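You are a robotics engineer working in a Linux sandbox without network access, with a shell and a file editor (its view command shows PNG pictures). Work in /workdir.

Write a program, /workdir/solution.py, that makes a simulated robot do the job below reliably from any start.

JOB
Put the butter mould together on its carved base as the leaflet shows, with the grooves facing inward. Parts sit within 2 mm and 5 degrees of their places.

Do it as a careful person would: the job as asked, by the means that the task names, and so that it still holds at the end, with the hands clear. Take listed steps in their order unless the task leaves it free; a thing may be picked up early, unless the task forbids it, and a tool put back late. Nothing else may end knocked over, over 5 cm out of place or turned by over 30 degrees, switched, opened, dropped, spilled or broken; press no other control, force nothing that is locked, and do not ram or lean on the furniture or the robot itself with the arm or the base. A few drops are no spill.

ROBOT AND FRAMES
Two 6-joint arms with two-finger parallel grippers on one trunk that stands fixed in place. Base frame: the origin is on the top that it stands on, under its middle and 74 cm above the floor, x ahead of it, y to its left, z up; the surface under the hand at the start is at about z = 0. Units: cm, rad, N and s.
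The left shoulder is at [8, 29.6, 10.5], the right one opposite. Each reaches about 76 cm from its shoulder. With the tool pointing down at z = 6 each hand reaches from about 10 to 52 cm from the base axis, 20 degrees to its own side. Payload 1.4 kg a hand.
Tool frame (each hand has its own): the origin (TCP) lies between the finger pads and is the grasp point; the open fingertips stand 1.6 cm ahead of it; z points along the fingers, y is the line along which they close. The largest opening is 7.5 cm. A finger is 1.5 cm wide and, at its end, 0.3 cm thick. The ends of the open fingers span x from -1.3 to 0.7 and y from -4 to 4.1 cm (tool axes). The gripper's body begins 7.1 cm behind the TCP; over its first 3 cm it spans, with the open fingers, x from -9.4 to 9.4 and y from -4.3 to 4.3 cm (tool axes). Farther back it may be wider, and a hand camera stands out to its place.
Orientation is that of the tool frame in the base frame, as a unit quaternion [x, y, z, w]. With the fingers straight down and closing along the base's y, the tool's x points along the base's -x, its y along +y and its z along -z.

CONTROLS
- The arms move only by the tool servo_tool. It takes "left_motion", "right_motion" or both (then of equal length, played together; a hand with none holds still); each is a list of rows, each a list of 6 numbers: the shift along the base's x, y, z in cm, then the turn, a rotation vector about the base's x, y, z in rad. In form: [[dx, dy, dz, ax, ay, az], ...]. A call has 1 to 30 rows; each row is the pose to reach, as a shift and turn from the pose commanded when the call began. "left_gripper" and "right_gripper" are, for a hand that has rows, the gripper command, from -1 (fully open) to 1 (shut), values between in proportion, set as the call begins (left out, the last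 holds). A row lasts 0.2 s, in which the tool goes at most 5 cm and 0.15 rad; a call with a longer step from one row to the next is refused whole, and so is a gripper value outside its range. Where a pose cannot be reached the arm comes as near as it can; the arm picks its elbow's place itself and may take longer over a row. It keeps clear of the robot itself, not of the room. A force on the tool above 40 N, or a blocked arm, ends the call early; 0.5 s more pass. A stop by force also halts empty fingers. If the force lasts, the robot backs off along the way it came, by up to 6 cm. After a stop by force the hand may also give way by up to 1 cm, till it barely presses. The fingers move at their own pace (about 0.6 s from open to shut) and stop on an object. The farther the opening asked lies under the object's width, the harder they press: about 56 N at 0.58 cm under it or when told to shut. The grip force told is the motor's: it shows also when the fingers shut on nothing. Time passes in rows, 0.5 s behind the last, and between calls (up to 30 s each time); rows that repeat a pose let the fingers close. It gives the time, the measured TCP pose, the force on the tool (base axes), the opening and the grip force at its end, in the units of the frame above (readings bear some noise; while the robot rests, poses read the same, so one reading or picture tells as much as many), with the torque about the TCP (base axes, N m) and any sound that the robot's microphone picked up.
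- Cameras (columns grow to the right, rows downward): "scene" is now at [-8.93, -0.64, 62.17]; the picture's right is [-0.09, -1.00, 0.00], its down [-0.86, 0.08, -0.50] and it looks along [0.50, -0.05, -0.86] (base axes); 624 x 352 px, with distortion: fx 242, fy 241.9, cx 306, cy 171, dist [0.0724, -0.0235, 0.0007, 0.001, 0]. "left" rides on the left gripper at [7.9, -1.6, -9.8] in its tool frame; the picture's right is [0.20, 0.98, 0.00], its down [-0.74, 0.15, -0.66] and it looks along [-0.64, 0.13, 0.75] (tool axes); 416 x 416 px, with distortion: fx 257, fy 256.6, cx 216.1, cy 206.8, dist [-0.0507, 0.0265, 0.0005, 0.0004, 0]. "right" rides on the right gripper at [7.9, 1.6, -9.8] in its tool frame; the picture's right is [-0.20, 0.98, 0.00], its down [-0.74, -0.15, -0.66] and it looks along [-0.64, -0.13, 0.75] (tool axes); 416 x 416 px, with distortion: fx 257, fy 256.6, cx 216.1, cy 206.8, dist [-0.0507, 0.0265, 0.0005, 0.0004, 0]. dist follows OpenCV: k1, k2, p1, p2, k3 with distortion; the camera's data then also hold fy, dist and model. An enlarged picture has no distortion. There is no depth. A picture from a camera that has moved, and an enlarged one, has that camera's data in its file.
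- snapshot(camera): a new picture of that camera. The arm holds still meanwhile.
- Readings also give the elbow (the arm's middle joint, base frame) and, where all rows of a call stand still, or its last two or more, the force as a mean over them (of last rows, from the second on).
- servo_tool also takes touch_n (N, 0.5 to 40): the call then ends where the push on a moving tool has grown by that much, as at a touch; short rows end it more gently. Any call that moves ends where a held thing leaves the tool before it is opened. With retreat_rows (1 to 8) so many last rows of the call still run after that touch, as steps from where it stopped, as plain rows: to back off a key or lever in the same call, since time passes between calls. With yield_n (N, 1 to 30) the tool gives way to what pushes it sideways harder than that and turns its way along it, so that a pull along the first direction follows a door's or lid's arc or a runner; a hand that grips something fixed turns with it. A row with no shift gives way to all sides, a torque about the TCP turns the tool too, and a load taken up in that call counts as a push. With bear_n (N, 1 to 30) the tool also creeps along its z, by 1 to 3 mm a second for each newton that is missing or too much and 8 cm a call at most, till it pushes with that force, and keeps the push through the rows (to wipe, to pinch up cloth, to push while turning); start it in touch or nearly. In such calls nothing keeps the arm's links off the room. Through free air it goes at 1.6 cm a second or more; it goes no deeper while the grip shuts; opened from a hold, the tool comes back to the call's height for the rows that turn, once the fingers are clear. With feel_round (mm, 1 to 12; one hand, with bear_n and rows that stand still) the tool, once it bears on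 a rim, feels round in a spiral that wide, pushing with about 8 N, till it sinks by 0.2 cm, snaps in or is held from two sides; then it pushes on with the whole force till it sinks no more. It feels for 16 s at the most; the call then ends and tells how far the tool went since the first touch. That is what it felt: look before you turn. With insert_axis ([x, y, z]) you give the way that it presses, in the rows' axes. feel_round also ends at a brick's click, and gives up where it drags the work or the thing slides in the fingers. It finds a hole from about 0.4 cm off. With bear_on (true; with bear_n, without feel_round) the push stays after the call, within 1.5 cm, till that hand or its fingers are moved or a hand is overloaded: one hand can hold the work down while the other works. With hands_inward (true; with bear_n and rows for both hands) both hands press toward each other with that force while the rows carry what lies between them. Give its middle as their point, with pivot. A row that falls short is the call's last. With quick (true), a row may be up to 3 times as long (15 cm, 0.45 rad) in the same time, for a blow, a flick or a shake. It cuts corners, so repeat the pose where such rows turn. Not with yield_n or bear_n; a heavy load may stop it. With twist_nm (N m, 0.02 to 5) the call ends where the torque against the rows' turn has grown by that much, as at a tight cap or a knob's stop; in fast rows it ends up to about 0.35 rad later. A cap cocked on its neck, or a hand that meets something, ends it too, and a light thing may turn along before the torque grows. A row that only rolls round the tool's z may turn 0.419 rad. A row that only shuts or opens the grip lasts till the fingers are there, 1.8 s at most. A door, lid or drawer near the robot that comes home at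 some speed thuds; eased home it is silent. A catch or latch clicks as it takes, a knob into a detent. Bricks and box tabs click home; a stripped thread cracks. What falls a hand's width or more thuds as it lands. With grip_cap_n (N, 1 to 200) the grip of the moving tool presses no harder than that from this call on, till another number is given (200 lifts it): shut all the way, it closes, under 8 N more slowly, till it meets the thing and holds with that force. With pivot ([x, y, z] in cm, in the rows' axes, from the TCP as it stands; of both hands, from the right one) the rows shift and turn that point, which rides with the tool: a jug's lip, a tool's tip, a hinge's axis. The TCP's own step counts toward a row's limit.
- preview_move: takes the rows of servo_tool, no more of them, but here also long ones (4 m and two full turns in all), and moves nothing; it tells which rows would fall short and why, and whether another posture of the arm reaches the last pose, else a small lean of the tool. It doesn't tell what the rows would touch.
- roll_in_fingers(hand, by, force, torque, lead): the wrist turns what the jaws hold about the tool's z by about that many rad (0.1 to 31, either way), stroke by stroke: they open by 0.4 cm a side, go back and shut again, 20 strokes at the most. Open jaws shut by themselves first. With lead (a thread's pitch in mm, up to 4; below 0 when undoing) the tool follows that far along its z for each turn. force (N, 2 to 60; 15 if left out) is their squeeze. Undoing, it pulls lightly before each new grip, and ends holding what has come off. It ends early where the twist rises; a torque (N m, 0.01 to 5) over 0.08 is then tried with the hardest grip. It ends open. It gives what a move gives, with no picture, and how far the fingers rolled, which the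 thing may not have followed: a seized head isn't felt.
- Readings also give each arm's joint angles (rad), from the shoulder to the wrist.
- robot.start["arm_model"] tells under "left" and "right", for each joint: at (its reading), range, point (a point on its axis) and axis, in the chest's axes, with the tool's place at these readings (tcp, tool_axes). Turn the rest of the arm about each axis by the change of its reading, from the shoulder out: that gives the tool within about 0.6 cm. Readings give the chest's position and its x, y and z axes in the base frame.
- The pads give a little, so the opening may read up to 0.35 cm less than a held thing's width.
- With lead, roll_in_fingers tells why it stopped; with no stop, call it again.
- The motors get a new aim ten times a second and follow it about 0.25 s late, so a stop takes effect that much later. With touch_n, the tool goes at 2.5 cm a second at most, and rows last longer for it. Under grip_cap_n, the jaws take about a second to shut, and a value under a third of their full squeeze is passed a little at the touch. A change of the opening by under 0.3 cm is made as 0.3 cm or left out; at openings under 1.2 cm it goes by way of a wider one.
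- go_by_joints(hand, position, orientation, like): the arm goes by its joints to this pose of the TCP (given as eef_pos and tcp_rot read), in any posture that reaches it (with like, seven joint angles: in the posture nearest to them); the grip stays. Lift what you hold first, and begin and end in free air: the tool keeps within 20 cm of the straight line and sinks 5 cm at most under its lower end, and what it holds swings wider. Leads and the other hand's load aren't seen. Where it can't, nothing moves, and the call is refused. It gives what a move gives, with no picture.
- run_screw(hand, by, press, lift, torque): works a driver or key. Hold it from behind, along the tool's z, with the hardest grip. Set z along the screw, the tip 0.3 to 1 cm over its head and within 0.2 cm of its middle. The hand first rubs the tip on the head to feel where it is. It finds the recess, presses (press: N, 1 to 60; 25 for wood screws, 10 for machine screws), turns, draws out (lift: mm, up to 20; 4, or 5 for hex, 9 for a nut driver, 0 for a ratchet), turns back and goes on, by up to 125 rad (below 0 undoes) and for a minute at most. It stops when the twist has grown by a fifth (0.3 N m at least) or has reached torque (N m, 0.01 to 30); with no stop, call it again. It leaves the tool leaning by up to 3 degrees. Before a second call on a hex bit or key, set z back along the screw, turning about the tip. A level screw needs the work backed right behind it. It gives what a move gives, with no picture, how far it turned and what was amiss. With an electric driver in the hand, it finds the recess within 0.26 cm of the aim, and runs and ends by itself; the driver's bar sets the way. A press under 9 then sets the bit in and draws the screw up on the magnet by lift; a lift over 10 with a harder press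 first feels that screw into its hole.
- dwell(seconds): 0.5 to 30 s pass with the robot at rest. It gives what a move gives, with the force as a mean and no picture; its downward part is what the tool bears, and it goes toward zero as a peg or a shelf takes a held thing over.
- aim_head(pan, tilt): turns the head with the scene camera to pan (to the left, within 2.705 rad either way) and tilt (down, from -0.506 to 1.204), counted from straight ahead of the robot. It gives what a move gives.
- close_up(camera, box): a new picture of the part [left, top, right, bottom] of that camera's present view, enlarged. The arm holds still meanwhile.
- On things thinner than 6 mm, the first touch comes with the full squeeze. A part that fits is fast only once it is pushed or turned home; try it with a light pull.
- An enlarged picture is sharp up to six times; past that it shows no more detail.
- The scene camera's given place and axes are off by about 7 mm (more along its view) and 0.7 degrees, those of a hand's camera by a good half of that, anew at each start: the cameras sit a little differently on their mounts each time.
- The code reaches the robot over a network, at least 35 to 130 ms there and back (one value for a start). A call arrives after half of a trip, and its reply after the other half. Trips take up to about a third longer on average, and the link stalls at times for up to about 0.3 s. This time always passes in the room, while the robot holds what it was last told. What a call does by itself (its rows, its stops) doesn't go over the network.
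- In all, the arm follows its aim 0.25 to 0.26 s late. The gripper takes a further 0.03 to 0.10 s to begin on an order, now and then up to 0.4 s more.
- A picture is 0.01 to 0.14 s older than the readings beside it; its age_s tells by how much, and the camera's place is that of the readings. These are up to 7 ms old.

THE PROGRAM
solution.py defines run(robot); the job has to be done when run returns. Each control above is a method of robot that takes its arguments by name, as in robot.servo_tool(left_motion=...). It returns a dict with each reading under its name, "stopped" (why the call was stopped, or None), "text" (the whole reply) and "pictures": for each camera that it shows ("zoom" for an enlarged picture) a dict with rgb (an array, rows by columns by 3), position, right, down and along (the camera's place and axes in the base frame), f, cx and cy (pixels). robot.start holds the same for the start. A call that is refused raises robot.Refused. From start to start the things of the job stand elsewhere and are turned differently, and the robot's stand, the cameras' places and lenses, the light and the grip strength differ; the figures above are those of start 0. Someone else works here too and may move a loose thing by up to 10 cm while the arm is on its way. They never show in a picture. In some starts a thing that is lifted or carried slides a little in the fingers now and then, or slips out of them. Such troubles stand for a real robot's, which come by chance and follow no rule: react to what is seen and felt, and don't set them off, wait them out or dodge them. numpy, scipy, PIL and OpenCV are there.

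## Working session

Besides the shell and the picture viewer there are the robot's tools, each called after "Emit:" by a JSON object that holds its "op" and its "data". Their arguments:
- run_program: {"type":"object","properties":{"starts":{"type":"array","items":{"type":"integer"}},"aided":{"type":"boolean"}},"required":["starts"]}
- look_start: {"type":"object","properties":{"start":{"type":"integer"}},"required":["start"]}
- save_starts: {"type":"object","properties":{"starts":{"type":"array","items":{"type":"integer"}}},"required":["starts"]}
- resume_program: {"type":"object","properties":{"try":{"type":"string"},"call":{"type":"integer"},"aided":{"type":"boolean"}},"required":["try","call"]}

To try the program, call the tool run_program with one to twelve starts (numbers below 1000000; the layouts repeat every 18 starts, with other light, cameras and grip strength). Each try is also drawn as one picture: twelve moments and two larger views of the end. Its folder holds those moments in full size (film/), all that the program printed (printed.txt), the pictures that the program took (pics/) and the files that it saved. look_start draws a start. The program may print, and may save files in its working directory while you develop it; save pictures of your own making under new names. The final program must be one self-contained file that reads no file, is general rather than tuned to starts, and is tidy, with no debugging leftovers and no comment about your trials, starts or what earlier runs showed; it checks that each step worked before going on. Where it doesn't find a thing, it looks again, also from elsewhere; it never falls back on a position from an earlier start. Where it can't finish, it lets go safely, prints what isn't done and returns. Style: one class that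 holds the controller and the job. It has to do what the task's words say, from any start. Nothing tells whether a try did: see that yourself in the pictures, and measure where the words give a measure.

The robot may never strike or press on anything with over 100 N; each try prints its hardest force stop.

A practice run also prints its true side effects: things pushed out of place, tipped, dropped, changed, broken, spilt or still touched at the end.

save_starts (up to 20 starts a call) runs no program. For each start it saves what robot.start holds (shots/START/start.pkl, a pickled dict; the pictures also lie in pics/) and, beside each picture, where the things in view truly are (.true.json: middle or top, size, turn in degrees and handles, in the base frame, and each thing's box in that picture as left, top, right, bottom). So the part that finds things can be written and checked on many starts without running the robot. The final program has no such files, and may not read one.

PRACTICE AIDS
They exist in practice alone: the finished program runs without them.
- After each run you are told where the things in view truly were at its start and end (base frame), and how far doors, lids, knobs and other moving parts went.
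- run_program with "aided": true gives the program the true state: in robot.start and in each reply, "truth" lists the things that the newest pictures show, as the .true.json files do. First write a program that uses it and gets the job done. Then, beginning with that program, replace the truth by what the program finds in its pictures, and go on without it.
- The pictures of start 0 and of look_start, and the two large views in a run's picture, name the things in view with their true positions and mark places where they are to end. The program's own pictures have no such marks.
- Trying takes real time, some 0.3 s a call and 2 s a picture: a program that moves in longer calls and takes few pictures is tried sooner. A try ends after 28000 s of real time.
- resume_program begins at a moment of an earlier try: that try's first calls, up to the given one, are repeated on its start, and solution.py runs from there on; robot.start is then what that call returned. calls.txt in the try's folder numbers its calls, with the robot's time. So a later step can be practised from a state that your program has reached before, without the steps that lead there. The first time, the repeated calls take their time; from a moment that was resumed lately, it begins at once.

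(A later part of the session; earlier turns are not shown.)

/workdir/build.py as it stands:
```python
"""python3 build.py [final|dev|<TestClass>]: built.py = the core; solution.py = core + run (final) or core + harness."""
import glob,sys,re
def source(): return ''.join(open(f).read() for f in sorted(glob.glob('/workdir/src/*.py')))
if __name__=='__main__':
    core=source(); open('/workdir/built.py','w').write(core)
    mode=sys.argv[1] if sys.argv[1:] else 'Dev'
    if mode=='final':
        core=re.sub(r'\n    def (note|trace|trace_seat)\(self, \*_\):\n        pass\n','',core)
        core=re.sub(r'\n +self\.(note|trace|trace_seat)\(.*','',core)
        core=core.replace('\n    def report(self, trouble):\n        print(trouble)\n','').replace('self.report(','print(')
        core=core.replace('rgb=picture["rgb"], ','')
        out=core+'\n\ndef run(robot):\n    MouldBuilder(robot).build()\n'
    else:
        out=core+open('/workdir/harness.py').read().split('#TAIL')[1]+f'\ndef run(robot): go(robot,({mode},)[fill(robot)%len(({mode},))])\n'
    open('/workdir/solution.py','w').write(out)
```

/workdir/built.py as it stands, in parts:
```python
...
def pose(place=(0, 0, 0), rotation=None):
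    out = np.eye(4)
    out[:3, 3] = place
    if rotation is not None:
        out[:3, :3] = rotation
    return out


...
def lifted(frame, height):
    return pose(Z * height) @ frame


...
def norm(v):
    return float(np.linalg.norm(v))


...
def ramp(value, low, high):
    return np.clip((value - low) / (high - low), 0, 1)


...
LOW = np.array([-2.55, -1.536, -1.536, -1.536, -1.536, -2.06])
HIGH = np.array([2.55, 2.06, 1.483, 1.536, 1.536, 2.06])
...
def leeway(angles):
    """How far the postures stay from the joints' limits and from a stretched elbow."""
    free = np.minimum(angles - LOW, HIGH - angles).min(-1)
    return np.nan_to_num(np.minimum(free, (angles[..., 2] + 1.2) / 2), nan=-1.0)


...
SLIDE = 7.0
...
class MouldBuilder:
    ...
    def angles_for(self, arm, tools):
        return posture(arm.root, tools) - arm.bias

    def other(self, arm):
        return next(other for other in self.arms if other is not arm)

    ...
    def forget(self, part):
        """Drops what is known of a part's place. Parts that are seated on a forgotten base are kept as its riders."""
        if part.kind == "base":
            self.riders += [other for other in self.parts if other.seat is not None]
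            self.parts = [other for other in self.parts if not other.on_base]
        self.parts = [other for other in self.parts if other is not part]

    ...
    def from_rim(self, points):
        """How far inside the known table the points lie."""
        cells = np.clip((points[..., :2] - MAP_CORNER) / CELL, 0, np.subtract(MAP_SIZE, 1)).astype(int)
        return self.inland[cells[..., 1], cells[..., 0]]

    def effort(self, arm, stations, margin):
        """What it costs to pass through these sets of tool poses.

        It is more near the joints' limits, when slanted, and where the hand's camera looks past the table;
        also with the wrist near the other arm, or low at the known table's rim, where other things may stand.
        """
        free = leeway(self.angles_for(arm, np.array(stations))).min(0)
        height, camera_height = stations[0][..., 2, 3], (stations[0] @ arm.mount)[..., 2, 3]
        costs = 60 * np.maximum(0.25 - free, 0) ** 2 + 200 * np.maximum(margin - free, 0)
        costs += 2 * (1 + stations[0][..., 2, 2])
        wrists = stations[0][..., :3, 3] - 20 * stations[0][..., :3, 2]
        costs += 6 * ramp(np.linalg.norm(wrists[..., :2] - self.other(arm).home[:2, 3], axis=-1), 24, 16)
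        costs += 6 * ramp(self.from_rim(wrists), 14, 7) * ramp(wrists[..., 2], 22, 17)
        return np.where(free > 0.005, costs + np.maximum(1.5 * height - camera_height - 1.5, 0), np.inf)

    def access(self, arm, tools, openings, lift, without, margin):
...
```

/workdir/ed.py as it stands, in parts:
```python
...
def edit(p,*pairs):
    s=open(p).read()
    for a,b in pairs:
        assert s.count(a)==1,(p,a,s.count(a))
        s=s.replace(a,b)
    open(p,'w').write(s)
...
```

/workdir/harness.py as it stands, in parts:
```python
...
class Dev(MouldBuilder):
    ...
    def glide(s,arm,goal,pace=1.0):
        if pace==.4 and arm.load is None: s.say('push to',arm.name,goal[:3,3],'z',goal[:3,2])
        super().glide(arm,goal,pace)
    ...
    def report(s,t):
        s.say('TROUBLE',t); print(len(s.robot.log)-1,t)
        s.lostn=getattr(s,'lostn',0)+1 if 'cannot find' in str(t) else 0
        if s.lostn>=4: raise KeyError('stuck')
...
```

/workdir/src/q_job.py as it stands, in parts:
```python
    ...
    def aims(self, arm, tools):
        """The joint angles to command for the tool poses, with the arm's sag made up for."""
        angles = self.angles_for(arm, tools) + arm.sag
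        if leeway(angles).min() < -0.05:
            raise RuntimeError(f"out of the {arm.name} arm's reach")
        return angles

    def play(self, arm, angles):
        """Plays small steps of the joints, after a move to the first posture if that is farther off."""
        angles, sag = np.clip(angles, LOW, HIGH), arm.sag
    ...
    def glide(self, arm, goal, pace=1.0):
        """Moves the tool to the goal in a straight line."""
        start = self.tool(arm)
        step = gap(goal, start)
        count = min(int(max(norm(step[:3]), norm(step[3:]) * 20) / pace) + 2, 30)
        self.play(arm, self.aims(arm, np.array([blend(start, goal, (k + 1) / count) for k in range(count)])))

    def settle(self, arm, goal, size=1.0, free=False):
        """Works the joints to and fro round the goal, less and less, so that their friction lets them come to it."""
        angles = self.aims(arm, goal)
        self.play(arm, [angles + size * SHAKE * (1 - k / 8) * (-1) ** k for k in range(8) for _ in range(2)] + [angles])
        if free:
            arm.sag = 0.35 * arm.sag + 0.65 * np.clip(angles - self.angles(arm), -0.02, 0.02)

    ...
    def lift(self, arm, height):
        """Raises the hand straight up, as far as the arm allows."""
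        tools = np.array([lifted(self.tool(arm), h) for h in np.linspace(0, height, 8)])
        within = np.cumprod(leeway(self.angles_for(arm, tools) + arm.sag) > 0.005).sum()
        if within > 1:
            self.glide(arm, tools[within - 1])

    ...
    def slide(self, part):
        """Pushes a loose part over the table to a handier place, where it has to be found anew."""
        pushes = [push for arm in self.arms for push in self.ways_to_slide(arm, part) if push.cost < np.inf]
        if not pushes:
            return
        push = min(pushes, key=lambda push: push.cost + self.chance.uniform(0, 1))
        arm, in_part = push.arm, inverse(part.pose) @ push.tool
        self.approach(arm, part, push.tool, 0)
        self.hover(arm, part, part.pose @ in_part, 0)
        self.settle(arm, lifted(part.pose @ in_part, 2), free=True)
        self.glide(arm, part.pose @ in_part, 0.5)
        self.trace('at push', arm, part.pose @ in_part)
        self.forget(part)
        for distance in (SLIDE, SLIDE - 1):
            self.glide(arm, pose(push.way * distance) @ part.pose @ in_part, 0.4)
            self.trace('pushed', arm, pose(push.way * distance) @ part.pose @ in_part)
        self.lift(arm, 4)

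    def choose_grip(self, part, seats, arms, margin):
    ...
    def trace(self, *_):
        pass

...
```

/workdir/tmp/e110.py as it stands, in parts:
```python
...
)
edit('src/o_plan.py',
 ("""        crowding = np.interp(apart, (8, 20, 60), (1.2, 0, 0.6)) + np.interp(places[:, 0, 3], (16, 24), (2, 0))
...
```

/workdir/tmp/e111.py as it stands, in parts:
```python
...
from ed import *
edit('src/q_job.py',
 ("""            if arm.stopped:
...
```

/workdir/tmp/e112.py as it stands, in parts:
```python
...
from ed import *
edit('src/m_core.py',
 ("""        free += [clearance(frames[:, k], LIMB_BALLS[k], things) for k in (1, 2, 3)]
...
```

View /workdir/runs/046_start421/film.png

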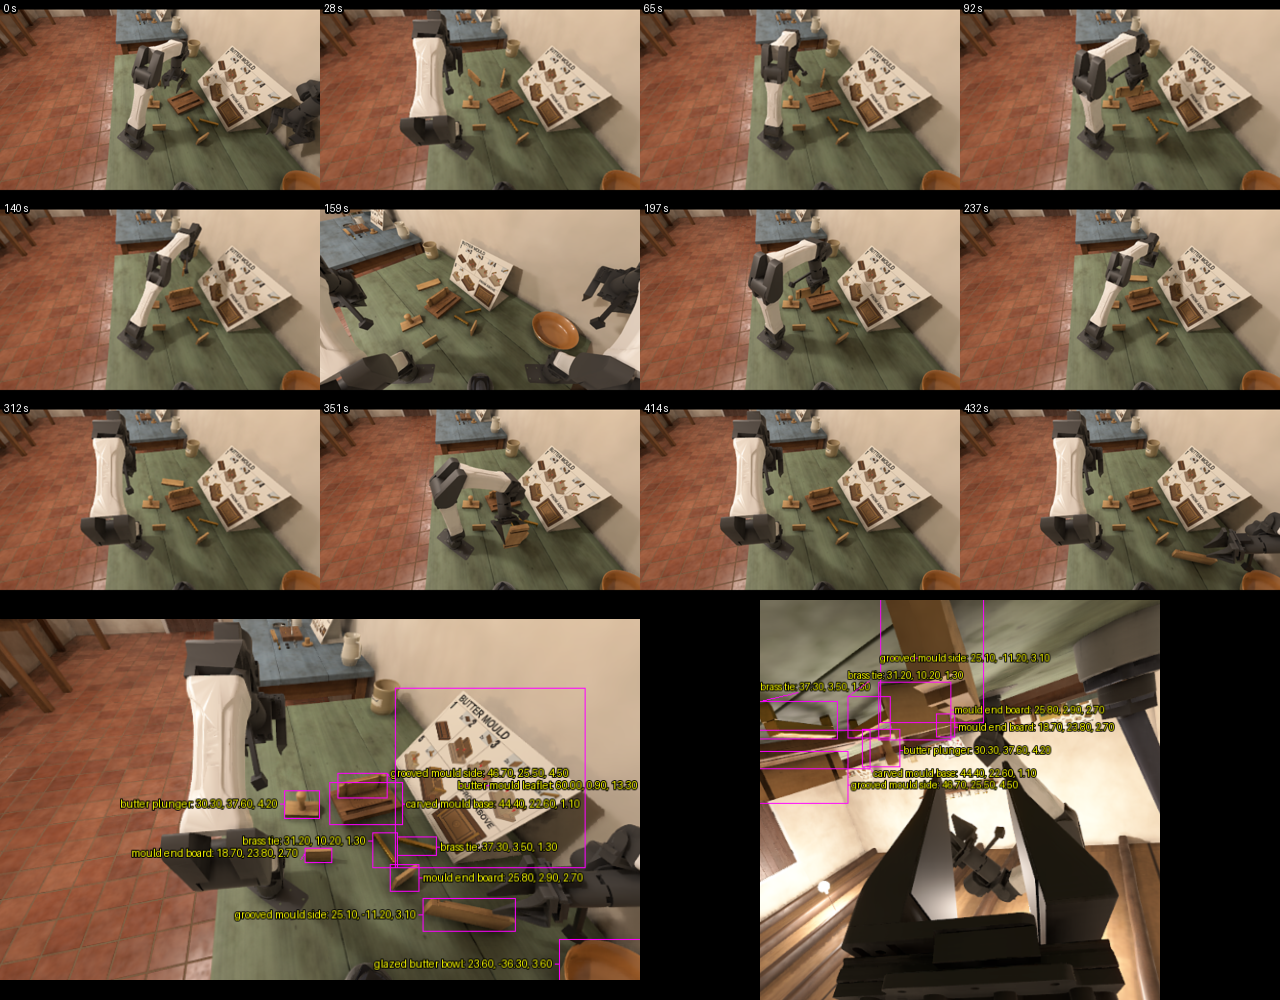

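```bash
cd /workdir && python3 - <<'E'
from ed import edit
edit('src/m_core.py',
('''        angles = self.angles_for(arm, tools)
        usable = leeway(angles) > 0.005
        if not usable.any():
            raise RuntimeError(f"the {arm.name} arm cannot rise")
        angles = angles[usable]
        costs = np.abs(moves[usable]) @ (0.3, 0.7, 10) + 100 * np.maximum(0.05 - leeway(angles), 0)
''','''        exact = self.angles_for(arm, tools)
        angles = np.clip(exact, LOW + 0.006, HIGH - 0.006)
        usable = leeway(angles) > 0.005
        if not usable.any():
            raise RuntimeError(f"the {arm.name} arm cannot rise")
        angles, free = angles[usable], leeway(exact[usable])
        costs = np.abs(moves[usable]) @ (0.3, 0.7, 10) + 100 * np.maximum(0.05 - free, 0) + 50 * (free <= 0.005)
'''))
edit('src/o_plan.py',
('''        also with the wrist near the other arm, or low at the known table's rim, where other things may stand.
''','''        also with the wrist near the other arm, or wrist or camera low at the table's rim, where other things may stand.
'''),
('''        height, camera_height = stations[0][..., 2, 3], (stations[0] @ arm.mount)[..., 2, 3]
        costs = 60 * np.maximum(0.25 - free, 0) ** 2 + 200 * np.maximum(margin - free, 0)
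        costs += 2 * (1 + stations[0][..., 2, 2])
        wrists = stations[0][..., :3, 3] - 20 * stations[0][..., :3, 2]
        costs += 6 * ramp(np.linalg.norm(wrists[..., :2] - self.other(arm).home[:2, 3], axis=-1), 24, 16)
        costs += 6 * ramp(self.from_rim(wrists), 14, 7) * ramp(wrists[..., 2], 22, 17)
        return np.where(free > 0.005, costs + np.maximum(1.5 * height - camera_height - 1.5, 0), np.inf)
''','''        tools = stations[0]
        wrists, cameras = tools[..., :3, 3] - 20 * tools[..., :3, 2], (tools @ arm.mount)[..., :3, 3]
        costs = 60 * np.maximum(0.25 - free, 0) ** 2 + 200 * np.maximum(margin - free, 0)
        costs += 2 * (1 + tools[..., 2, 2]) + np.maximum(1.5 * tools[..., 2, 3] - cameras[..., 2] - 1.5, 0)
        costs += 6 * ramp(np.linalg.norm(wrists[..., :2] - self.other(arm).home[:2, 3], axis=-1), 24, 16)
        costs += 6 * ramp(self.from_rim(wrists), 14, 7) * ramp(wrists[..., 2], 22, 17)
        costs += 6 * ramp(self.from_rim(cameras), 13, 8) * ramp(cameras[..., 2], 11, 7)
        return np.where(free > 0.005, costs, np.inf)
'''))
edit('src/q_job.py',
('''        self.settle(arm, lifted(part.pose @ in_part, 2), free=True)
        self.glide(arm, part.pose @ in_part, 0.5)
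        self.trace('at push', arm, part.pose @ in_part)
        self.forget(part)
        for distance in (SLIDE, SLIDE - 1):
            self.glide(arm, pose(push.way * distance) @ part.pose @ in_part, 0.4)
            self.trace('pushed', arm, pose(push.way * distance) @ part.pose @ in_part)
        self.lift(arm, 4)
''','''        start = part.pose @ in_part
        self.settle(arm, lifted(start, 2), free=True)
        self.forget(part)
        for distance, height in ((0, -0.4), (1, -0.7), (SLIDE + 0.8, -0.8), (SLIDE - 0.8, 0)):
            self.glide(arm, pose(push.way * distance + Z * height) @ start, 0.4)
            self.trace('pushed', arm, pose(push.way * distance) @ start)
        self.lift(arm, 4)
'''))
edit('harness.py',("s.lostn=getattr(s,'lostn',0)+1 if 'cannot find' in str(t) else 0","s.lostn=getattr(s,'lostn',0)+1 if str(t)==getattr(s,'last',0) else 0; s.last=str(t)"),
("if pace==.4 and arm.load is None:","if pace==.4 and arm.load is None and goal[2,3]<1.2:"))
E
python3 build.py Dev; awk 'length>120' built.py; python3 tmp/t_plan.py > tmp/plan_after2.txt 2>&1; diff <(cut -d' ' -f1,3- tmp/plan_after.txt) <(cut -d' ' -f1,3- tmp/plan_after2.txt) | grep '^[<>]' | cut -c1-150
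```

```text
< 1 si:l0.9/22 si:l9.1/30>(44,46) si:l0.1/0 bo:l0.1/7 bo:l0.1/7 ti:l0.9/0 ti:l1.0/7 pl:l2.9/38
> 1 si:l0.9/22 si:l9.4/30>(44,46) si:l0.0/0 bo:l0.1/7 bo:l0.1/7 ti:l0.9/0 ti:l1.0/7 pl:l2.9/38
```

Emit:
{"op": "resume_program", "data": {"try": "045_start421", "call": 88}}

```text
start 421: the program ran to its end; ended at 784 s after 384 calls; force stops 0; side effects: none; picture: runs/047_start421/film.png
truly, at the start (base frame, cm): carved mould base middle [44.6, 20.7, 1.1], turned -28.0 degrees; grooved mould side middle [51.3, 50.1, 3.1], turned -113.0 degrees; mould end board middle [18.7, 23.8, 2.7], turned -144.0 degrees; brass tie middle [37.3, 3.5, 1.3], turned -164.0 degrees; grooved mould side middle [63.1, 32.1, 3.1], turned -161.0 degrees; mould end board middle [25.8, 2.9, 2.7], turned -113.0 degrees; brass tie middle [31.2, 10.2, 1.3], turned -33.0 degrees; butter plunger middle [30.3, 37.6, 4.2], turned 122.0 degrees; glazed butter bowl middle [23.5, -36.3, 3.6], turned 135.0 degrees; butter mould leaflet middle [60.0, 0.9, 13.3], turned -137.0 degrees
truly, at the end (base frame, cm): carved mould base middle [44.3, 22.6, 1.1], turned -38.0 degrees; grooved mould side middle [46.6, 25.5, 4.5], turned 142.0 degrees; mould end board middle [48.9, 19.0, 4.9], turned 142.0 degrees; brass tie middle [38.5, 27.2, 7.1], turned -38.0 degrees; grooved mould side middle [42.0, 19.7, 4.5], turned -38.0 degrees; mould end board middle [39.7, 26.2, 4.9], turned -38.0 degrees; brass tie middle [50.1, 18.0, 7.1], turned -38.0 degrees; butter plunger middle [44.2, 22.5, 6.4], turned 142.0 degrees; glazed butter bowl middle [23.5, -36.3, 3.6], turned 135.0 degrees
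63 no way to take the side from where it was
87 no way to take the side from where it was
The butter mould is put together.
calls 382 real 700 cpu 52 seated 7
```

```bash
cd /workdir && grep -E "slide|push|plan side" runs/047_start421/dev.txt | cut -c1-130 | sed -n '1,26p' | grep -v "push to"; python3 build.py Slide
```

```text
13 161s plan side at [49.41 25.92] n=1 left cost 0.4 slant 15 twist 0 pad [0. 0. 5.] -> seat [ 0.  -3.7  1.4]
13 161s plan side at [49.41 25.92] n=1 left cost 9.6 slant 15 twist 0 pad [0. 0. 5.] -> rest [25.5 13.5 -0. ]
13 161s plan side none
13 161s plan side none
13 161s plan side at [49.41 25.92] n=1 left cost 0.4 slant 15 twist 0 pad [0. 0. 5.] -> seat [ 0.  -3.7  1.4]
17 177s plan side at [48.84 25.39] n=1 left cost 0.4 slant 7 twist 0 pad [0. 0. 5.] -> seat [ 0.  -3.7  1.4]
25 191s plan side at [48.58 24.88] n=1 left cost 0.4 slant 7 twist -0 pad [-0.  0.  5.] -> seat [ 0.  -3.7  1.4]
46 224s plan side none
46 224s slide side [63.71 36.91  0.7 ]
59 253s pushed [-0.1 -0.1 0.4 | 0.12 -0.35 0.32] F [-3.9, 0.0, 1.4] w 0.0
60 255s pushed [6.7 -0.7 0.1 | 0.28 -1.91 0.21] F [2.9, -0.7, 0.6] w 0.0
61 260s pushed [13.0 -1.0 7.4 | 0.32 -3.84 0.04] F [0.1, 0.3, 0.6] w 0.0
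62 261s pushed [1.9 -1.3 5.3 | 0.02 -0.77 -0.01] F [-7.9, 0.4, 1.4] w 0.0
63 263s slide done, cpu 1.4
70 272s plan side none
70 272s slide side [61.01 37.18  0.7 ]
83 301s pushed [-0.6 -0.6 1.6 | -0.14 -0.22 -0.12] F [-0.2, 0.6, 4.1] w 0.0
84 302s pushed [8.1 -1.8 1.7 | 0.00 -2.41 -0.09] F [4.7, -0.1, 2.1] w 0.0
85 307s pushed [14.9 -3.9 4.7 | -0.59 -3.55 -0.41] F [3.5, -0.8, 3.3] w 0.0
86 309s pushed [2.0 0.1 2.8 | -0.39 -0.93 -0.24] F [-1.9, 0.0, -0.2] w 0.0
```

Emit:
{"op": "run_program", "data": {"starts": [347,349,354,355,360,361]}}

```text
start 347: the program ran to its end; ended at 1134 s after 673 calls; force stops 0; side effects: none; picture: runs/048_start347/film.png
truly, at the start (base frame, cm): carved mould base middle [42.4, -12.8, 1.1], turned -20.0 degrees; grooved mould side middle [13.2, -16.9, 3.1], turned -70.0 degrees; mould end board middle [51.2, -31.3, 2.7], turned -72.0 degrees; brass tie middle [68.9, -29.4, 1.3], turned 23.0 degrees; grooved mould side middle [25.7, 7.0, 3.1], turned -38.0 degrees; mould end board middle [57.8, -36.3, 2.7], turned -56.0 degrees; brass tie middle [28.8, -21.5, 1.3], turned 35.0 degrees; butter plunger middle [38.9, 21.7, 4.2], turned 83.0 degrees; coarse salt crock middle [21.2, 45.3, 6.0], turned -30.0 degrees; butter mould leaflet middle [62.0, 3.6, 13.3], turned -45.0 degrees
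truly, at the end (base frame, cm): carved mould base middle [42.4, -12.8, 1.1], turned -19.0 degrees; grooved mould side middle [43.6, -9.4, 4.5], turned 161.0 degrees; mould end board middle [36.9, -10.9, 4.9], turned 161.0 degrees; brass tie middle [49.4, -15.3, 7.1], turned 161.0 degrees; grooved mould side middle [41.2, -16.4, 4.5], turned -19.0 degrees; mould end board middle [47.9, -14.8, 4.9], turned -19.0 degrees; brass tie middle [35.4, -10.4, 7.1], turned -20.0 degrees; butter plunger middle [42.4, -12.9, 6.4], turned -19.0 degrees; coarse salt crock middle [21.2, 45.3, 6.0], turned -30.0 degrees
35 the side slipped out of the fingers
145 the board slipped out of the fingers
205 T slid board
306 the tie slipped out of the fingers
325 T slid tie
428 the left hand does not see the parts where they were
444 the right arm was stopped: row 7 (row 7: the arm would meet the robot's body; short by 0.3 cm and 0.0 rad)
464 the right arm was stopped: row 2 (row 2: the arm would meet the robot's body; short by 0.5 cm and 0.0 rad)
499 the left hand does not see the parts where they were
609 out of the left arm's reach
The butter mould is put together.
calls 674 real 946 cpu 79 seated 7

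start 349: the program ran to its end; ended at 454 s after 294 calls; force stops 0; side effects: none; picture: runs/048_start349/film.png
truly, at the start (base frame, cm): carved mould base middle [44.6, 20.7, 1.1], turned -28.0 degrees; grooved mould side middle [51.3, 50.1, 3.1], turned -113.0 degrees; mould end board middle [18.7, 23.8, 2.7], turned -144.0 degrees; brass tie middle [37.3, 3.5, 1.3], turned -164.0 degrees; grooved mould side middle [63.1, 32.1, 3.1], turned -161.0 degrees; mould end board middle [25.8, 2.9, 2.7], turned -113.0 degrees; brass tie middle [31.2, 10.2, 1.3], turned -33.0 degrees; butter plunger middle [30.3, 37.6, 4.2], turned 122.0 degrees; glazed butter bowl middle [23.5, -36.3, 3.6], turned 135.0 degrees; butter mould leaflet middle [60.0, 0.9, 13.3], turned -137.0 degrees
truly, at the end (base frame, cm): carved mould base middle [44.3, 22.7, 1.1], turned -38.0 degrees; grooved mould side middle [42.0, 19.8, 4.5], turned -38.0 degrees; mould end board middle [48.8, 19.1, 4.9], turned 141.0 degrees; brass tie middle [37.3, 3.5, 1.3], turned -164.0 degrees; grooved mould side middle [46.6, 25.6, 4.5], turned 142.0 degrees; mould end board middle [31.8, 3.6, 1.8], turned -33.0 degrees; brass tie middle [31.2, 10.2, 1.3], turned -33.0 degrees; butter plunger middle [30.3, 37.6, 4.2], turned 122.0 degrees; butter mould leaflet middle [60.0, 0.9, 13.3], turned -137.0 degrees; glazed butter bowl middle [23.5, -36.3, 3.6], turned 135.0 degrees
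55 the side slipped out of the fingers
180 the board slipped out of the fingers
235 the right hand does not see the parts where they were
250 the right hand does not see the parts where they were
265 the right hand does not see the parts where they were
280 the right hand does not see the parts where they were
294 the right hand does not see the parts where they were
", line 2066, in note_setback
    self.report(trouble)
    ~~~~~~~~~~~^^^^^^^^^
  File "solution.py", line 2205, in report
    super().report(t); s.same=getattr(s,'same',0)+1 if 'cannot find' in str(t) or 'no way' in str(t) else 0
    ~~~~~~~~~~~~~~^^^
  File "solution.py", line 2164, in report
    if s.lostn>=4: raise KeyError('stuck')
                   ^^^^^^^^^^^^^^^^^^^^^^^
KeyError: 'stuck'

calls 295 real 378 cpu 43 seated 3

start 354: the program ran to its end; ended at 1705 s after 1054 calls; force stops 0; side effects: none; picture: runs/048_start354/film.png
truly, at the start (base frame, cm): carved mould base middle [43.6, 18.6, 1.1], turned 121.0 degrees; grooved mould side middle [43.6, 40.6, 3.1], turned -118.0 degrees; mould end board middle [35.3, 6.5, 2.7], turned -172.0 degrees; brass tie middle [34.8, -4.4, 1.3], turned 69.0 degrees; grooved mould side middle [59.8, 33.7, 3.1], turned -136.0 degrees; mould end board middle [28.7, 11.5, 2.7], turned -132.0 degrees; brass tie middle [19.4, 14.9, 1.3], turned -33.0 degrees; butter plunger middle [64.1, 24.8, 4.2], turned -177.0 degrees; glazed butter bowl middle [23.5, -43.3, 3.6], turned 135.0 degrees; butter mould leaflet middle [61.5, -3.4, 13.3], turned -136.0 degrees
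truly, at the end (base frame, cm): carved mould base middle [43.6, 18.5, 1.1], turned 121.0 degrees; grooved mould side middle [46.8, 20.4, 4.5], turned 121.0 degrees; mould end board middle [46.6, 13.5, 4.9], turned -60.0 degrees; brass tie middle [47.4, 12.2, 7.3], turned 120.0 degrees; grooved mould side middle [40.5, 16.6, 4.5], turned 121.0 degrees; mould end board middle [40.7, 23.5, 4.9], turned -59.0 degrees; brass tie middle [39.8, 25.0, 7.3], turned 120.0 degrees; butter plunger middle [43.6, 18.5, 6.4], turned 120.0 degrees; glazed butter bowl middle [23.5, -43.3, 3.6], turned 135.0 degrees
38 the side slipped out of the fingers
97 T slid side
248 the side does not go in
316 the side does not go in
388 the board slipped out of the fingers
493 the tie slipped out of the fingers
589 T slid tie
711 the tie does not go in
785 the tie does not go in
884 the tie does not go in
983 the tie does not go in
The butter mould is put together.
calls 1055 real 1649 cpu 98 seated 7

start 355: the program ran to its end; ended at 840 s after 504 calls; force stops 0; side effects: none; picture: runs/048_start355/film.png
truly, at the start (base frame, cm): carved mould base middle [36.3, -24.2, 1.1], turned -176.0 degrees; grooved mould side middle [12.3, -15.1, 3.1], turned -43.0 degrees; mould end board middle [49.2, -33.6, 2.7], turned -33.0 degrees; brass tie middle [57.1, -19.1, 1.3], turned -22.0 degrees; grooved mould side middle [21.9, 1.0, 3.1], turned -38.0 degrees; mould end board middle [58.6, -35.2, 2.7], turned -30.0 degrees; brass tie middle [37.6, -2.7, 1.3], turned 46.0 degrees; butter plunger middle [25.6, 10.7, 4.2], turned -34.0 degrees; coarse salt crock middle [21.2, 45.3, 6.0], turned -30.0 degrees; butter mould leaflet middle [59.5, 6.0, 13.3], turned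 -46.0 degrees
truly, at the end (base frame, cm): carved mould base middle [35.5, -22.7, 1.1], turned 164.0 degrees; grooved mould side middle [36.5, -19.2, 4.5], turned 164.0 degrees; mould end board middle [41.1, -24.4, 4.9], turned -16.0 degrees; brass tie middle [42.6, -24.8, 7.1], turned -16.0 degrees; grooved mould side middle [34.5, -26.3, 4.5], turned -16.0 degrees; mould end board middle [29.9, -21.1, 4.9], turned -16.0 degrees; brass tie middle [28.4, -20.6, 7.1], turned 164.0 degrees; butter plunger middle [35.5, -22.8, 6.4], turned -16.0 degrees; coarse salt crock middle [21.2, 45.3, 6.0], turned -30.0 degrees
34 the side slipped out of the fingers
147 the board slipped out of the fingers
213 T slid board
330 the tie slipped out of the fingers
388 T slid tie
The butter mould is put together.
calls 505 real 687 cpu 56 seated 7

start 360: the program ran to its end; ended at 702 s after 448 calls; force stops 0; side effects: none; picture: runs/048_start360/film.png
truly, at the start (base frame, cm): carved mould base middle [33.6, -8.9, 1.1], turned -9.0 degrees; grooved mould side middle [12.6, -14.0, 3.1], turned -41.0 degrees; mould end board middle [23.5, -25.0, 2.7], turned -60.0 degrees; brass tie middle [50.4, -23.1, 1.3], turned 14.0 degrees; grooved mould side middle [12.3, 7.9, 3.1], turned -15.0 degrees; mould end board middle [27.3, -29.7, 2.7], turned -10.0 degrees; brass tie middle [63.9, -19.1, 1.3], turned 180.0 degrees; butter plunger middle [25.7, 12.9, 4.2], turned -161.0 degrees; butter mould leaflet middle [55.2, 11.3, 13.3], turned -43.0 degrees; coarse salt crock middle [14.1, 52.3, 6.0], turned -30.0 degrees
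truly, at the end (base frame, cm): carved mould base middle [33.6, -8.9, 1.1], turned -9.0 degrees; grooved mould side middle [33.1, -12.6, 4.5], turned -9.0 degrees; mould end board middle [39.4, -9.8, 4.9], turned -9.0 degrees; brass tie middle [41.0, -10.1, 7.1], turned -9.0 degrees; grooved mould side middle [34.2, -5.3, 4.5], turned 171.0 degrees; mould end board middle [27.9, -8.0, 4.9], turned 171.0 degrees; brass tie middle [26.4, -7.8, 7.1], turned 171.0 degrees; butter plunger middle [33.7, -8.9, 6.4], turned 171.0 degrees; coarse salt crock middle [14.1, 52.3, 6.0], turned -30.0 degrees
36 the side slipped out of the fingers
131 the board slipped out of the fingers
157 the board slipped out of the fingers
255 the tie slipped out of the fingers
319 T slid tie
331 a tie has rolled over
The butter mould is put together.
calls 449 real 596 cpu 60 seated 7

start 361: the program ran to its end; ended at 905 s after 545 calls; force stops 0; side effects: none; picture: runs/048_start361/film.png
truly, at the start (base frame, cm): carved mould base middle [30.2, 32.6, 1.1], turned -49.0 degrees; grooved mould side middle [53.7, 39.7, 3.1], turned -130.0 degrees; mould end board middle [26.6, 12.2, 2.7], turned -170.0 degrees; brass tie middle [31.6, 1.7, 1.3], turned -13.0 degrees; grooved mould side middle [58.8, 35.3, 3.1], turned -148.0 degrees; mould end board middle [25.1, -3.6, 2.7], turned -137.0 degrees; brass tie middle [44.7, 9.4, 1.3], turned 162.0 degrees; butter plunger middle [61.2, 24.0, 4.2], turned -140.0 degrees; glazed butter bowl middle [23.5, -43.3, 3.6], turned 135.0 degrees; butter mould leaflet middle [63.4, -0.9, 13.3], turned -136.0 degrees
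truly, at the end (base frame, cm): carved mould base middle [30.2, 32.6, 1.1], turned -49.0 degrees; grooved mould side middle [33.1, 35.0, 4.5], turned 131.0 degrees; mould end board middle [34.1, 28.2, 4.9], turned 131.0 degrees; brass tie middle [25.4, 38.1, 7.1], turned -49.0 degrees; grooved mould side middle [27.5, 30.1, 4.5], turned -49.0 degrees; mould end board middle [26.4, 37.0, 4.9], turned -49.0 degrees; brass tie middle [35.1, 27.0, 7.1], turned -49.0 degrees; butter plunger middle [30.3, 32.5, 6.4], turned -50.0 degrees; glazed butter bowl middle [23.5, -43.3, 3.6], turned 135.0 degrees
37 the side slipped out of the fingers
164 the board slipped out of the fingers
225 T slid board
354 the tie slipped out of the fingers
413 T slid tie
The butter mould is put together.
calls 546 real 701 cpu 57 seated 7
```

```bash
cd /workdir && grep -E "plan side|TROUBLE|slide|seat side|survey|put down|at grip" runs/048_start354/dev.txt | awk '$1<345' | sed 's/survey:.*\(side([^)]*)T[0-9]*\).*/survey \1/' | cut -c1-125 | uniq | awk 'NR>6' | head -48; sed -n '/^def outline/,/^def link(/p;/^def fit(/,/^def doubted/p' built.py
```

```text
22 36s plan side at [58.62 34.02] n=1 left cost 2.5 slant 38 twist 0 pad [0. 0. 5.] -> seat [ 0.  -3.7  1.4]
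30 51s at grip [-0.1 -0.6 -1.1 | -0.08 0.22 0.06] F [-1.0, -0.4, 0.1] w 3.39
38 64s TROUBLE the side slipped out of the fingers
46 69s survey side(56.7,29.4,0.7)T90
46 69s plan side at [42.47 41.02] n=1 left cost 0.4 slant 15 twist 0 pad [0. 0. 5.] -> seat [ 0.  -3.7  1.4]
46 69s plan side at [42.47 41.02] n=1 left cost 5.6 slant 8 twist 20 pad [0. 0. 5.] -> seat [0.  3.7 1.4]
46 69s plan side at [54.82 31.82] n=1 left cost 31.1 slant 90 twist 0 pad [ 4.   -0.15  3.1 ] -> rest [15.37  4.64  8.  ]
46 69s plan side at [54.82 31.82] n=1 left cost 25.9 slant 90 twist 0 pad [ 4.   -0.15  3.1 ] -> rest [31.48 34.14  8.  ]
46 69s plan side at [42.47 41.02] n=1 left cost 0.4 slant 15 twist 0 pad [0. 0. 5.] -> seat [ 0.  -3.7  1.4]
50 78s plan side at [42.41 41.02] n=1 left cost 0.4 slant 15 twist 0 pad [0. 0. 5.] -> seat [ 0.  -3.7  1.4]
56 89s at grip [0.6 -1.6 -0.9 | -0.11 0.12 -0.11] F [1.5, 0.5, 0.4] w 3.36
58 91s plan side at [42.13 40.84] n=1 left cost 0.3 slant 15 twist 0 pad [-0.  0.  5.] -> seat [ 0.  -3.7  1.4]
79 124s seat side 258 0.93 [-0.9 0.1 0.4 | 0.38 0.21 -0.10]
79 124s slide side [56.5 28.4  0.7]
97 164s slide done, cpu 1.6
97 164s TROUBLE T slid side
106 173s survey side(55.6,32.0,0.7)T90
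106 173s plan side at [57.57 29.62] n=1 left cost 32.1 slant 90 twist 0 pad [-4.   -0.03  3.1 ] -> rest [ 22.09 -19.79   8.  
113 186s plan side at [57.37 29.58] n=1 left cost 25.2 slant 90 twist 0 pad [-4.    0.04  3.1 ] -> rest [34.03 37.34  8.  ]
121 201s at grip [-0.2 1.2 1.9 | -0.03 0.18 0.04] F [-9.5, 0.3, -1.4] w 7.31
123 203s plan side at [57.44 29.52] n=1 left cost 28.1 slant 90 twist 0 pad [-4.    0.04  3.1 ] -> rest [ 22.93 -13.41   0.7 
133 223s put down [-1.8 -1.6 0.6 | 0.06 0.18 0.21] F [1.2, -1.7, 3.6] w 6.13
136 226s plan side at [ 23.17 -13.47] n=1 right cost 21.1 slant 90 twist 0 pad [ 4.   -0.22  3.1 ] -> rest [16.21 -2.59  8.  
143 243s plan side at [ 23.35 -13.59] n=1 right cost 20.3 slant 90 twist 0 pad [ 4.   -0.22  3.1 ] -> rest [17.68 -7.01  8.  
149 253s at grip [0.9 0.2 0.3 | 0.06 -0.10 -0.02] F [0.0, -0.5, -0.3] w 7.5
151 256s plan side at [ 23.4  -13.78] n=1 right cost 15.2 slant 90 twist 0 pad [ 4.   -0.22  3.1 ] -> rest [14.97  1.66  8.  
162 274s put down [-0.1 -0.4 -5.3 | -0.70 -0.40 0.28] F [-0.2, -0.2, 3.1] w 6.16
165 277s plan side at [15.01  1.65] n=1 left cost 7.6 slant 38 twist 0 pad [-3.5  0.   5. ] -> seat [0.  3.7 1.4]
174 296s plan side at [14.99  1.76] n=1 left cost 7.2 slant 38 twist 0 pad [-3.5  0.   5. ] -> seat [0.  3.7 1.4]
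181 307s at grip [1.2 -0.8 -0.2 | 0.13 0.14 -0.08] F [2.0, 0.3, 0.2] w 3.44
183 310s plan side at [15.3   1.78] n=1 left cost 2.1 slant 38 twist 0 pad [-3.5  0.   5. ] -> seat [0.  3.7 1.4]
248 409s TROUBLE the side does not go in
257 419s survey: base(42.4,18.9,1.1) board(27.5,11.8,2.7) side(45.6,20.7,4.6)S board(34.1,6.8,2.7) plunger(63.2,25.1,4.2) tie
257 419s plan side at [21.68 43.22] n=1 left cost 3.0 slant 39 twist 0 pad [-3.24 -0.04  4.89] -> seat [0.  3.7 1.4]
316 511s TROUBLE the side does not go in
325 520s survey: base(42.4,19.0,1.1) board(27.5,11.8,2.7) side(45.6,20.8,4.6)S board(34.1,6.8,2.7) plunger(63.1,25.1,4.2) tie
325 520s plan side at [21.72 43.35] n=1 left cost 10.3 slant 40 twist 0 pad [-3.28 -0.04  4.88] -> rest [ 21.  -16.5  -0. ]
333 534s put down [2.3 -2.6 1.6 | -0.40 -0.47 0.33] F [0.7, -1.3, 3.9] w 1.34
336 537s plan side at [ 21.12 -16.17] n=1 left cost 0.9 slant 23 twist 0 pad [0. 0. 5.] -> seat [0.  3.7 1.4]
341 544s plan side at [ 21.1  -16.11] n=1 left cost 0.9 slant 23 twist 0 pad [0. 0. 5.] -> seat [0.  3.7 1.4]
def outline(view, things, spacing, only=None):
    """Points along the visible edges of the things (or of only one), with what lies to either side of them."""
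    frame = eye(view)
    local, points, ways, owners, lines = [], [], [], [], []
    for index, thing in enumerate(things):
        if only is not None and thing is not only:
            continue
        edges = edges_from(frame[:3, 3], thing)
        pixels, depth = project(view, carry(thing.pose, edges), frame)
        length = np.linalg.norm(pixels[:, 1] - pixels[:, 0], axis=1)
        counts = np.where(depth.max(1) > 2, np.clip(length / spacing, np.minimum(length / 4, 4), 150), 0).astype(int)
        line = np.repeat(np.arange(len(edges)), counts)
        share = (np.arange(len(line)) - (np.cumsum(counts) - counts)[line] + 1) / (counts[line] + 1)
        span = edges[line, 1] - edges[line, 0]
        local.append(edges[line, 0] + span * share[:, None])
        points.append(carry(thing.pose, local[-1]))
        ways.append(unit(span) @ thing.pose[:3, :3].T)
        owners.append(np.full(len(line), index))
        lines.append(line)
    local, points, ways, owners, lines = map(np.concatenate, (local, points, ways, owners, lines))
    pixels, depth = project(view, points, frame)
    keep = np.flatnonzero(in_frame(view, pixels, 4) & (depth > 2))
    keep = keep[cast(frame[:3, 3], points[keep] - frame[:3, 3], things, 0.003)[0] > 0.999]
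    local, points, ways, owners, lines, pixels = (a[keep] for a in (local, points, ways, owners, lines, pixels))
    along = unit(project(view, points + 0.01 * ways, frame)[0] - pixels)
    across = along[:, ::-1] * [1, -1]
    probes = pixels[:, None] + across[:, None] * np.array([-6, -3, -0.6, 0.6, 3, 6])[:, None]
    label = np.zeros((0, 6), int)
    if len(pixels):
        label = cast(frame[:3, 3], sight_lines(view, probes.reshape(-1, 2)), things)[1].reshape(-1, 6)
    rim = (label[:, 1:3] < 0).all(1).astype(int) - (label[:, 3:5] < 0).all(1)
    wide = (label[:, 1] == label[:, 2]) & (label[:, 3] == label[:, 4])
    alone = wide & (label[:, 0] == label[:, 2]) & (label[:, 3] == label[:, 5])
    usable = (label[:, 2] != label[:, 3]) & ((rim != 0) | wide)
    bias = np.where(alone, 0.15, np.where(rim != 0, 0.9, 0.4))
    bias = np.hypot(bias, np.where(points[:, 2] < 0.12, 0.1, 0.025) * view.focal[0] / depth[keep])
    return Record(view=view, local=local[usable], owners=owners[usable], lines=lines[usable], pixels=pixels[usable],
                  along=along[usable], across=across[usable], rim=rim[usable], bias=bias[usable])


def find_edges(marks, reach):
    """Adds to each outline point the three clearest edges within reach pixels across it."""
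    step = 0.5 if reach < 7 else 1.0
    offsets = np.arange(-reach - 3, reach + 3.01, step)
    slides = np.linspace(-3, 3, 5)
    grid = (marks.pixels[:, None, None] + marks.across[:, None, None] * offsets[:, None]
            + marks.along[:, None, None] * slides[:, None, None]).reshape(len(marks.pixels), -1, 2).astype(np.float32)
    profile = cv2.remap(marks.view.layers, grid[..., 0], grid[..., 1], cv2.INTER_LINEAR,
                        borderMode=cv2.BORDER_REPLICATE).reshape(len(grid), len(slides), -1, 4).mean(1)
    light, warmth, wood, grey = (np.ascontiguousarray(profile[..., k]) for k in range(4))
    taps = np.arange(-3, 3.01, step)
    slope = taps * np.exp(-taps ** 2 / 1.6)
    slope = (slope / slope[slope > 0].sum())[None].astype(np.float32)
    box = np.full((1, len(taps)), 1 / len(taps), np.float32)
    level = GAMMA * (cv2.filter2D(light, -1, box) ** (1 / GAMMA) + 0.06) ** GAMMA
    woody, hidden = cv2.filter2D(wood, -1, box), cv2.filter2D(np.maximum(grey, 0), -1, box) > 0.12
    rim, brightening = marks.rim[:, None], cv2.filter2D(light, -1, slope)
    outward = np.where(cv2.filter2D(grey, -1, box) < -0.12, -brightening, 2 * cv2.filter2D(warmth, -1, slope))
    change = np.where(rim != 0, rim * outward, np.abs(brightening))
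    trust = np.where(rim != 0, ramp(rim * cv2.filter2D(wood, -1, slope), 0.03, 0.25), ramp(woody, 0.4, 0.7))
    inner = np.abs(offsets[1:-1]) <= reach
    left, mid, right = change[:, :-2], change[:, 1:-1], change[:, 2:]
    strength = ramp(mid / level[:, 1:-1], 0.02, 0.16) * trust[:, 1:-1]
    strength *= (mid > left) & (mid >= right) & inner & ~hidden[:, 1:-1]
    place = offsets[1:-1] + step * 0.5 * (right - left) / np.maximum(2 * mid - left - right, 1e-6)
    best = np.argsort(-strength, 1)[:, :3]
    marks.strength = np.take_along_axis(strength, best, 1)
    marks.offsets = np.where(marks.strength > 0, np.take_along_axis(place, best, 1), 1e3)
    middle = len(offsets) // 2
    marks.open = ~hidden[:, middle] & (level[:, middle] > 0.3 * np.median(level))
    return marks


# ---------------------------------------------------------------- fitting

def link(child, parent, expected, spread, about=(0, 0, 0), axes=None):
def fit(views, things, links, reaches, spacing=7):
    """Moves the links' children (things and camera carriers) till the things' edges meet the pictures'."""
    slots = {id(bond.child): slice(6 * k, 6 * k + 6) for k, bond in enumerate(links)}
    for reach in reaches:
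        only = links[0].child if len(links) == 1 else None
        found = [outline(view, things, spacing, only) for view in views if things]
        found = [find_edges(marks, reach) for marks in found if len(marks.pixels)]
        for slack in (0.7 * reach, 0.5 * reach, 0.35 * reach, 0.35 * reach):
            matrix, vector = link_terms(links, slots)
            for marks in found:
                more, pull = edge_terms(marks, things, slots, max(slack, 0.8))
                matrix, vector = matrix + more, vector + pull
            step = np.linalg.solve(matrix, vector)
            for bond in links:
                bond.child.pose = nudge(bond.child.pose, step[slots[id(bond.child)]])
    return Record(found=found, things=things, links=links, covariance=np.linalg.inv(matrix))


def support(result, things, views=None):
    """How many of the things' outline points lie open in the views, and the share that met an edge."""
    chosen = np.array([any(other is thing for thing in things) for other in result.things])
    seen, weight, met = 0, 1e-9, 0.0
    for marks in result.found:
        if views is None or any(marks.view is view for view in views):
            weights = (chosen[marks.owners] & marks.open) / (0.5 + marks.bias ** 2)
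            seen, weight, met = seen + np.count_nonzero(weights), weight + weights.sum(), met + weights @ marks.met
    return seen, met / weight


def doubted(result, thing, least_share, views=None):
```

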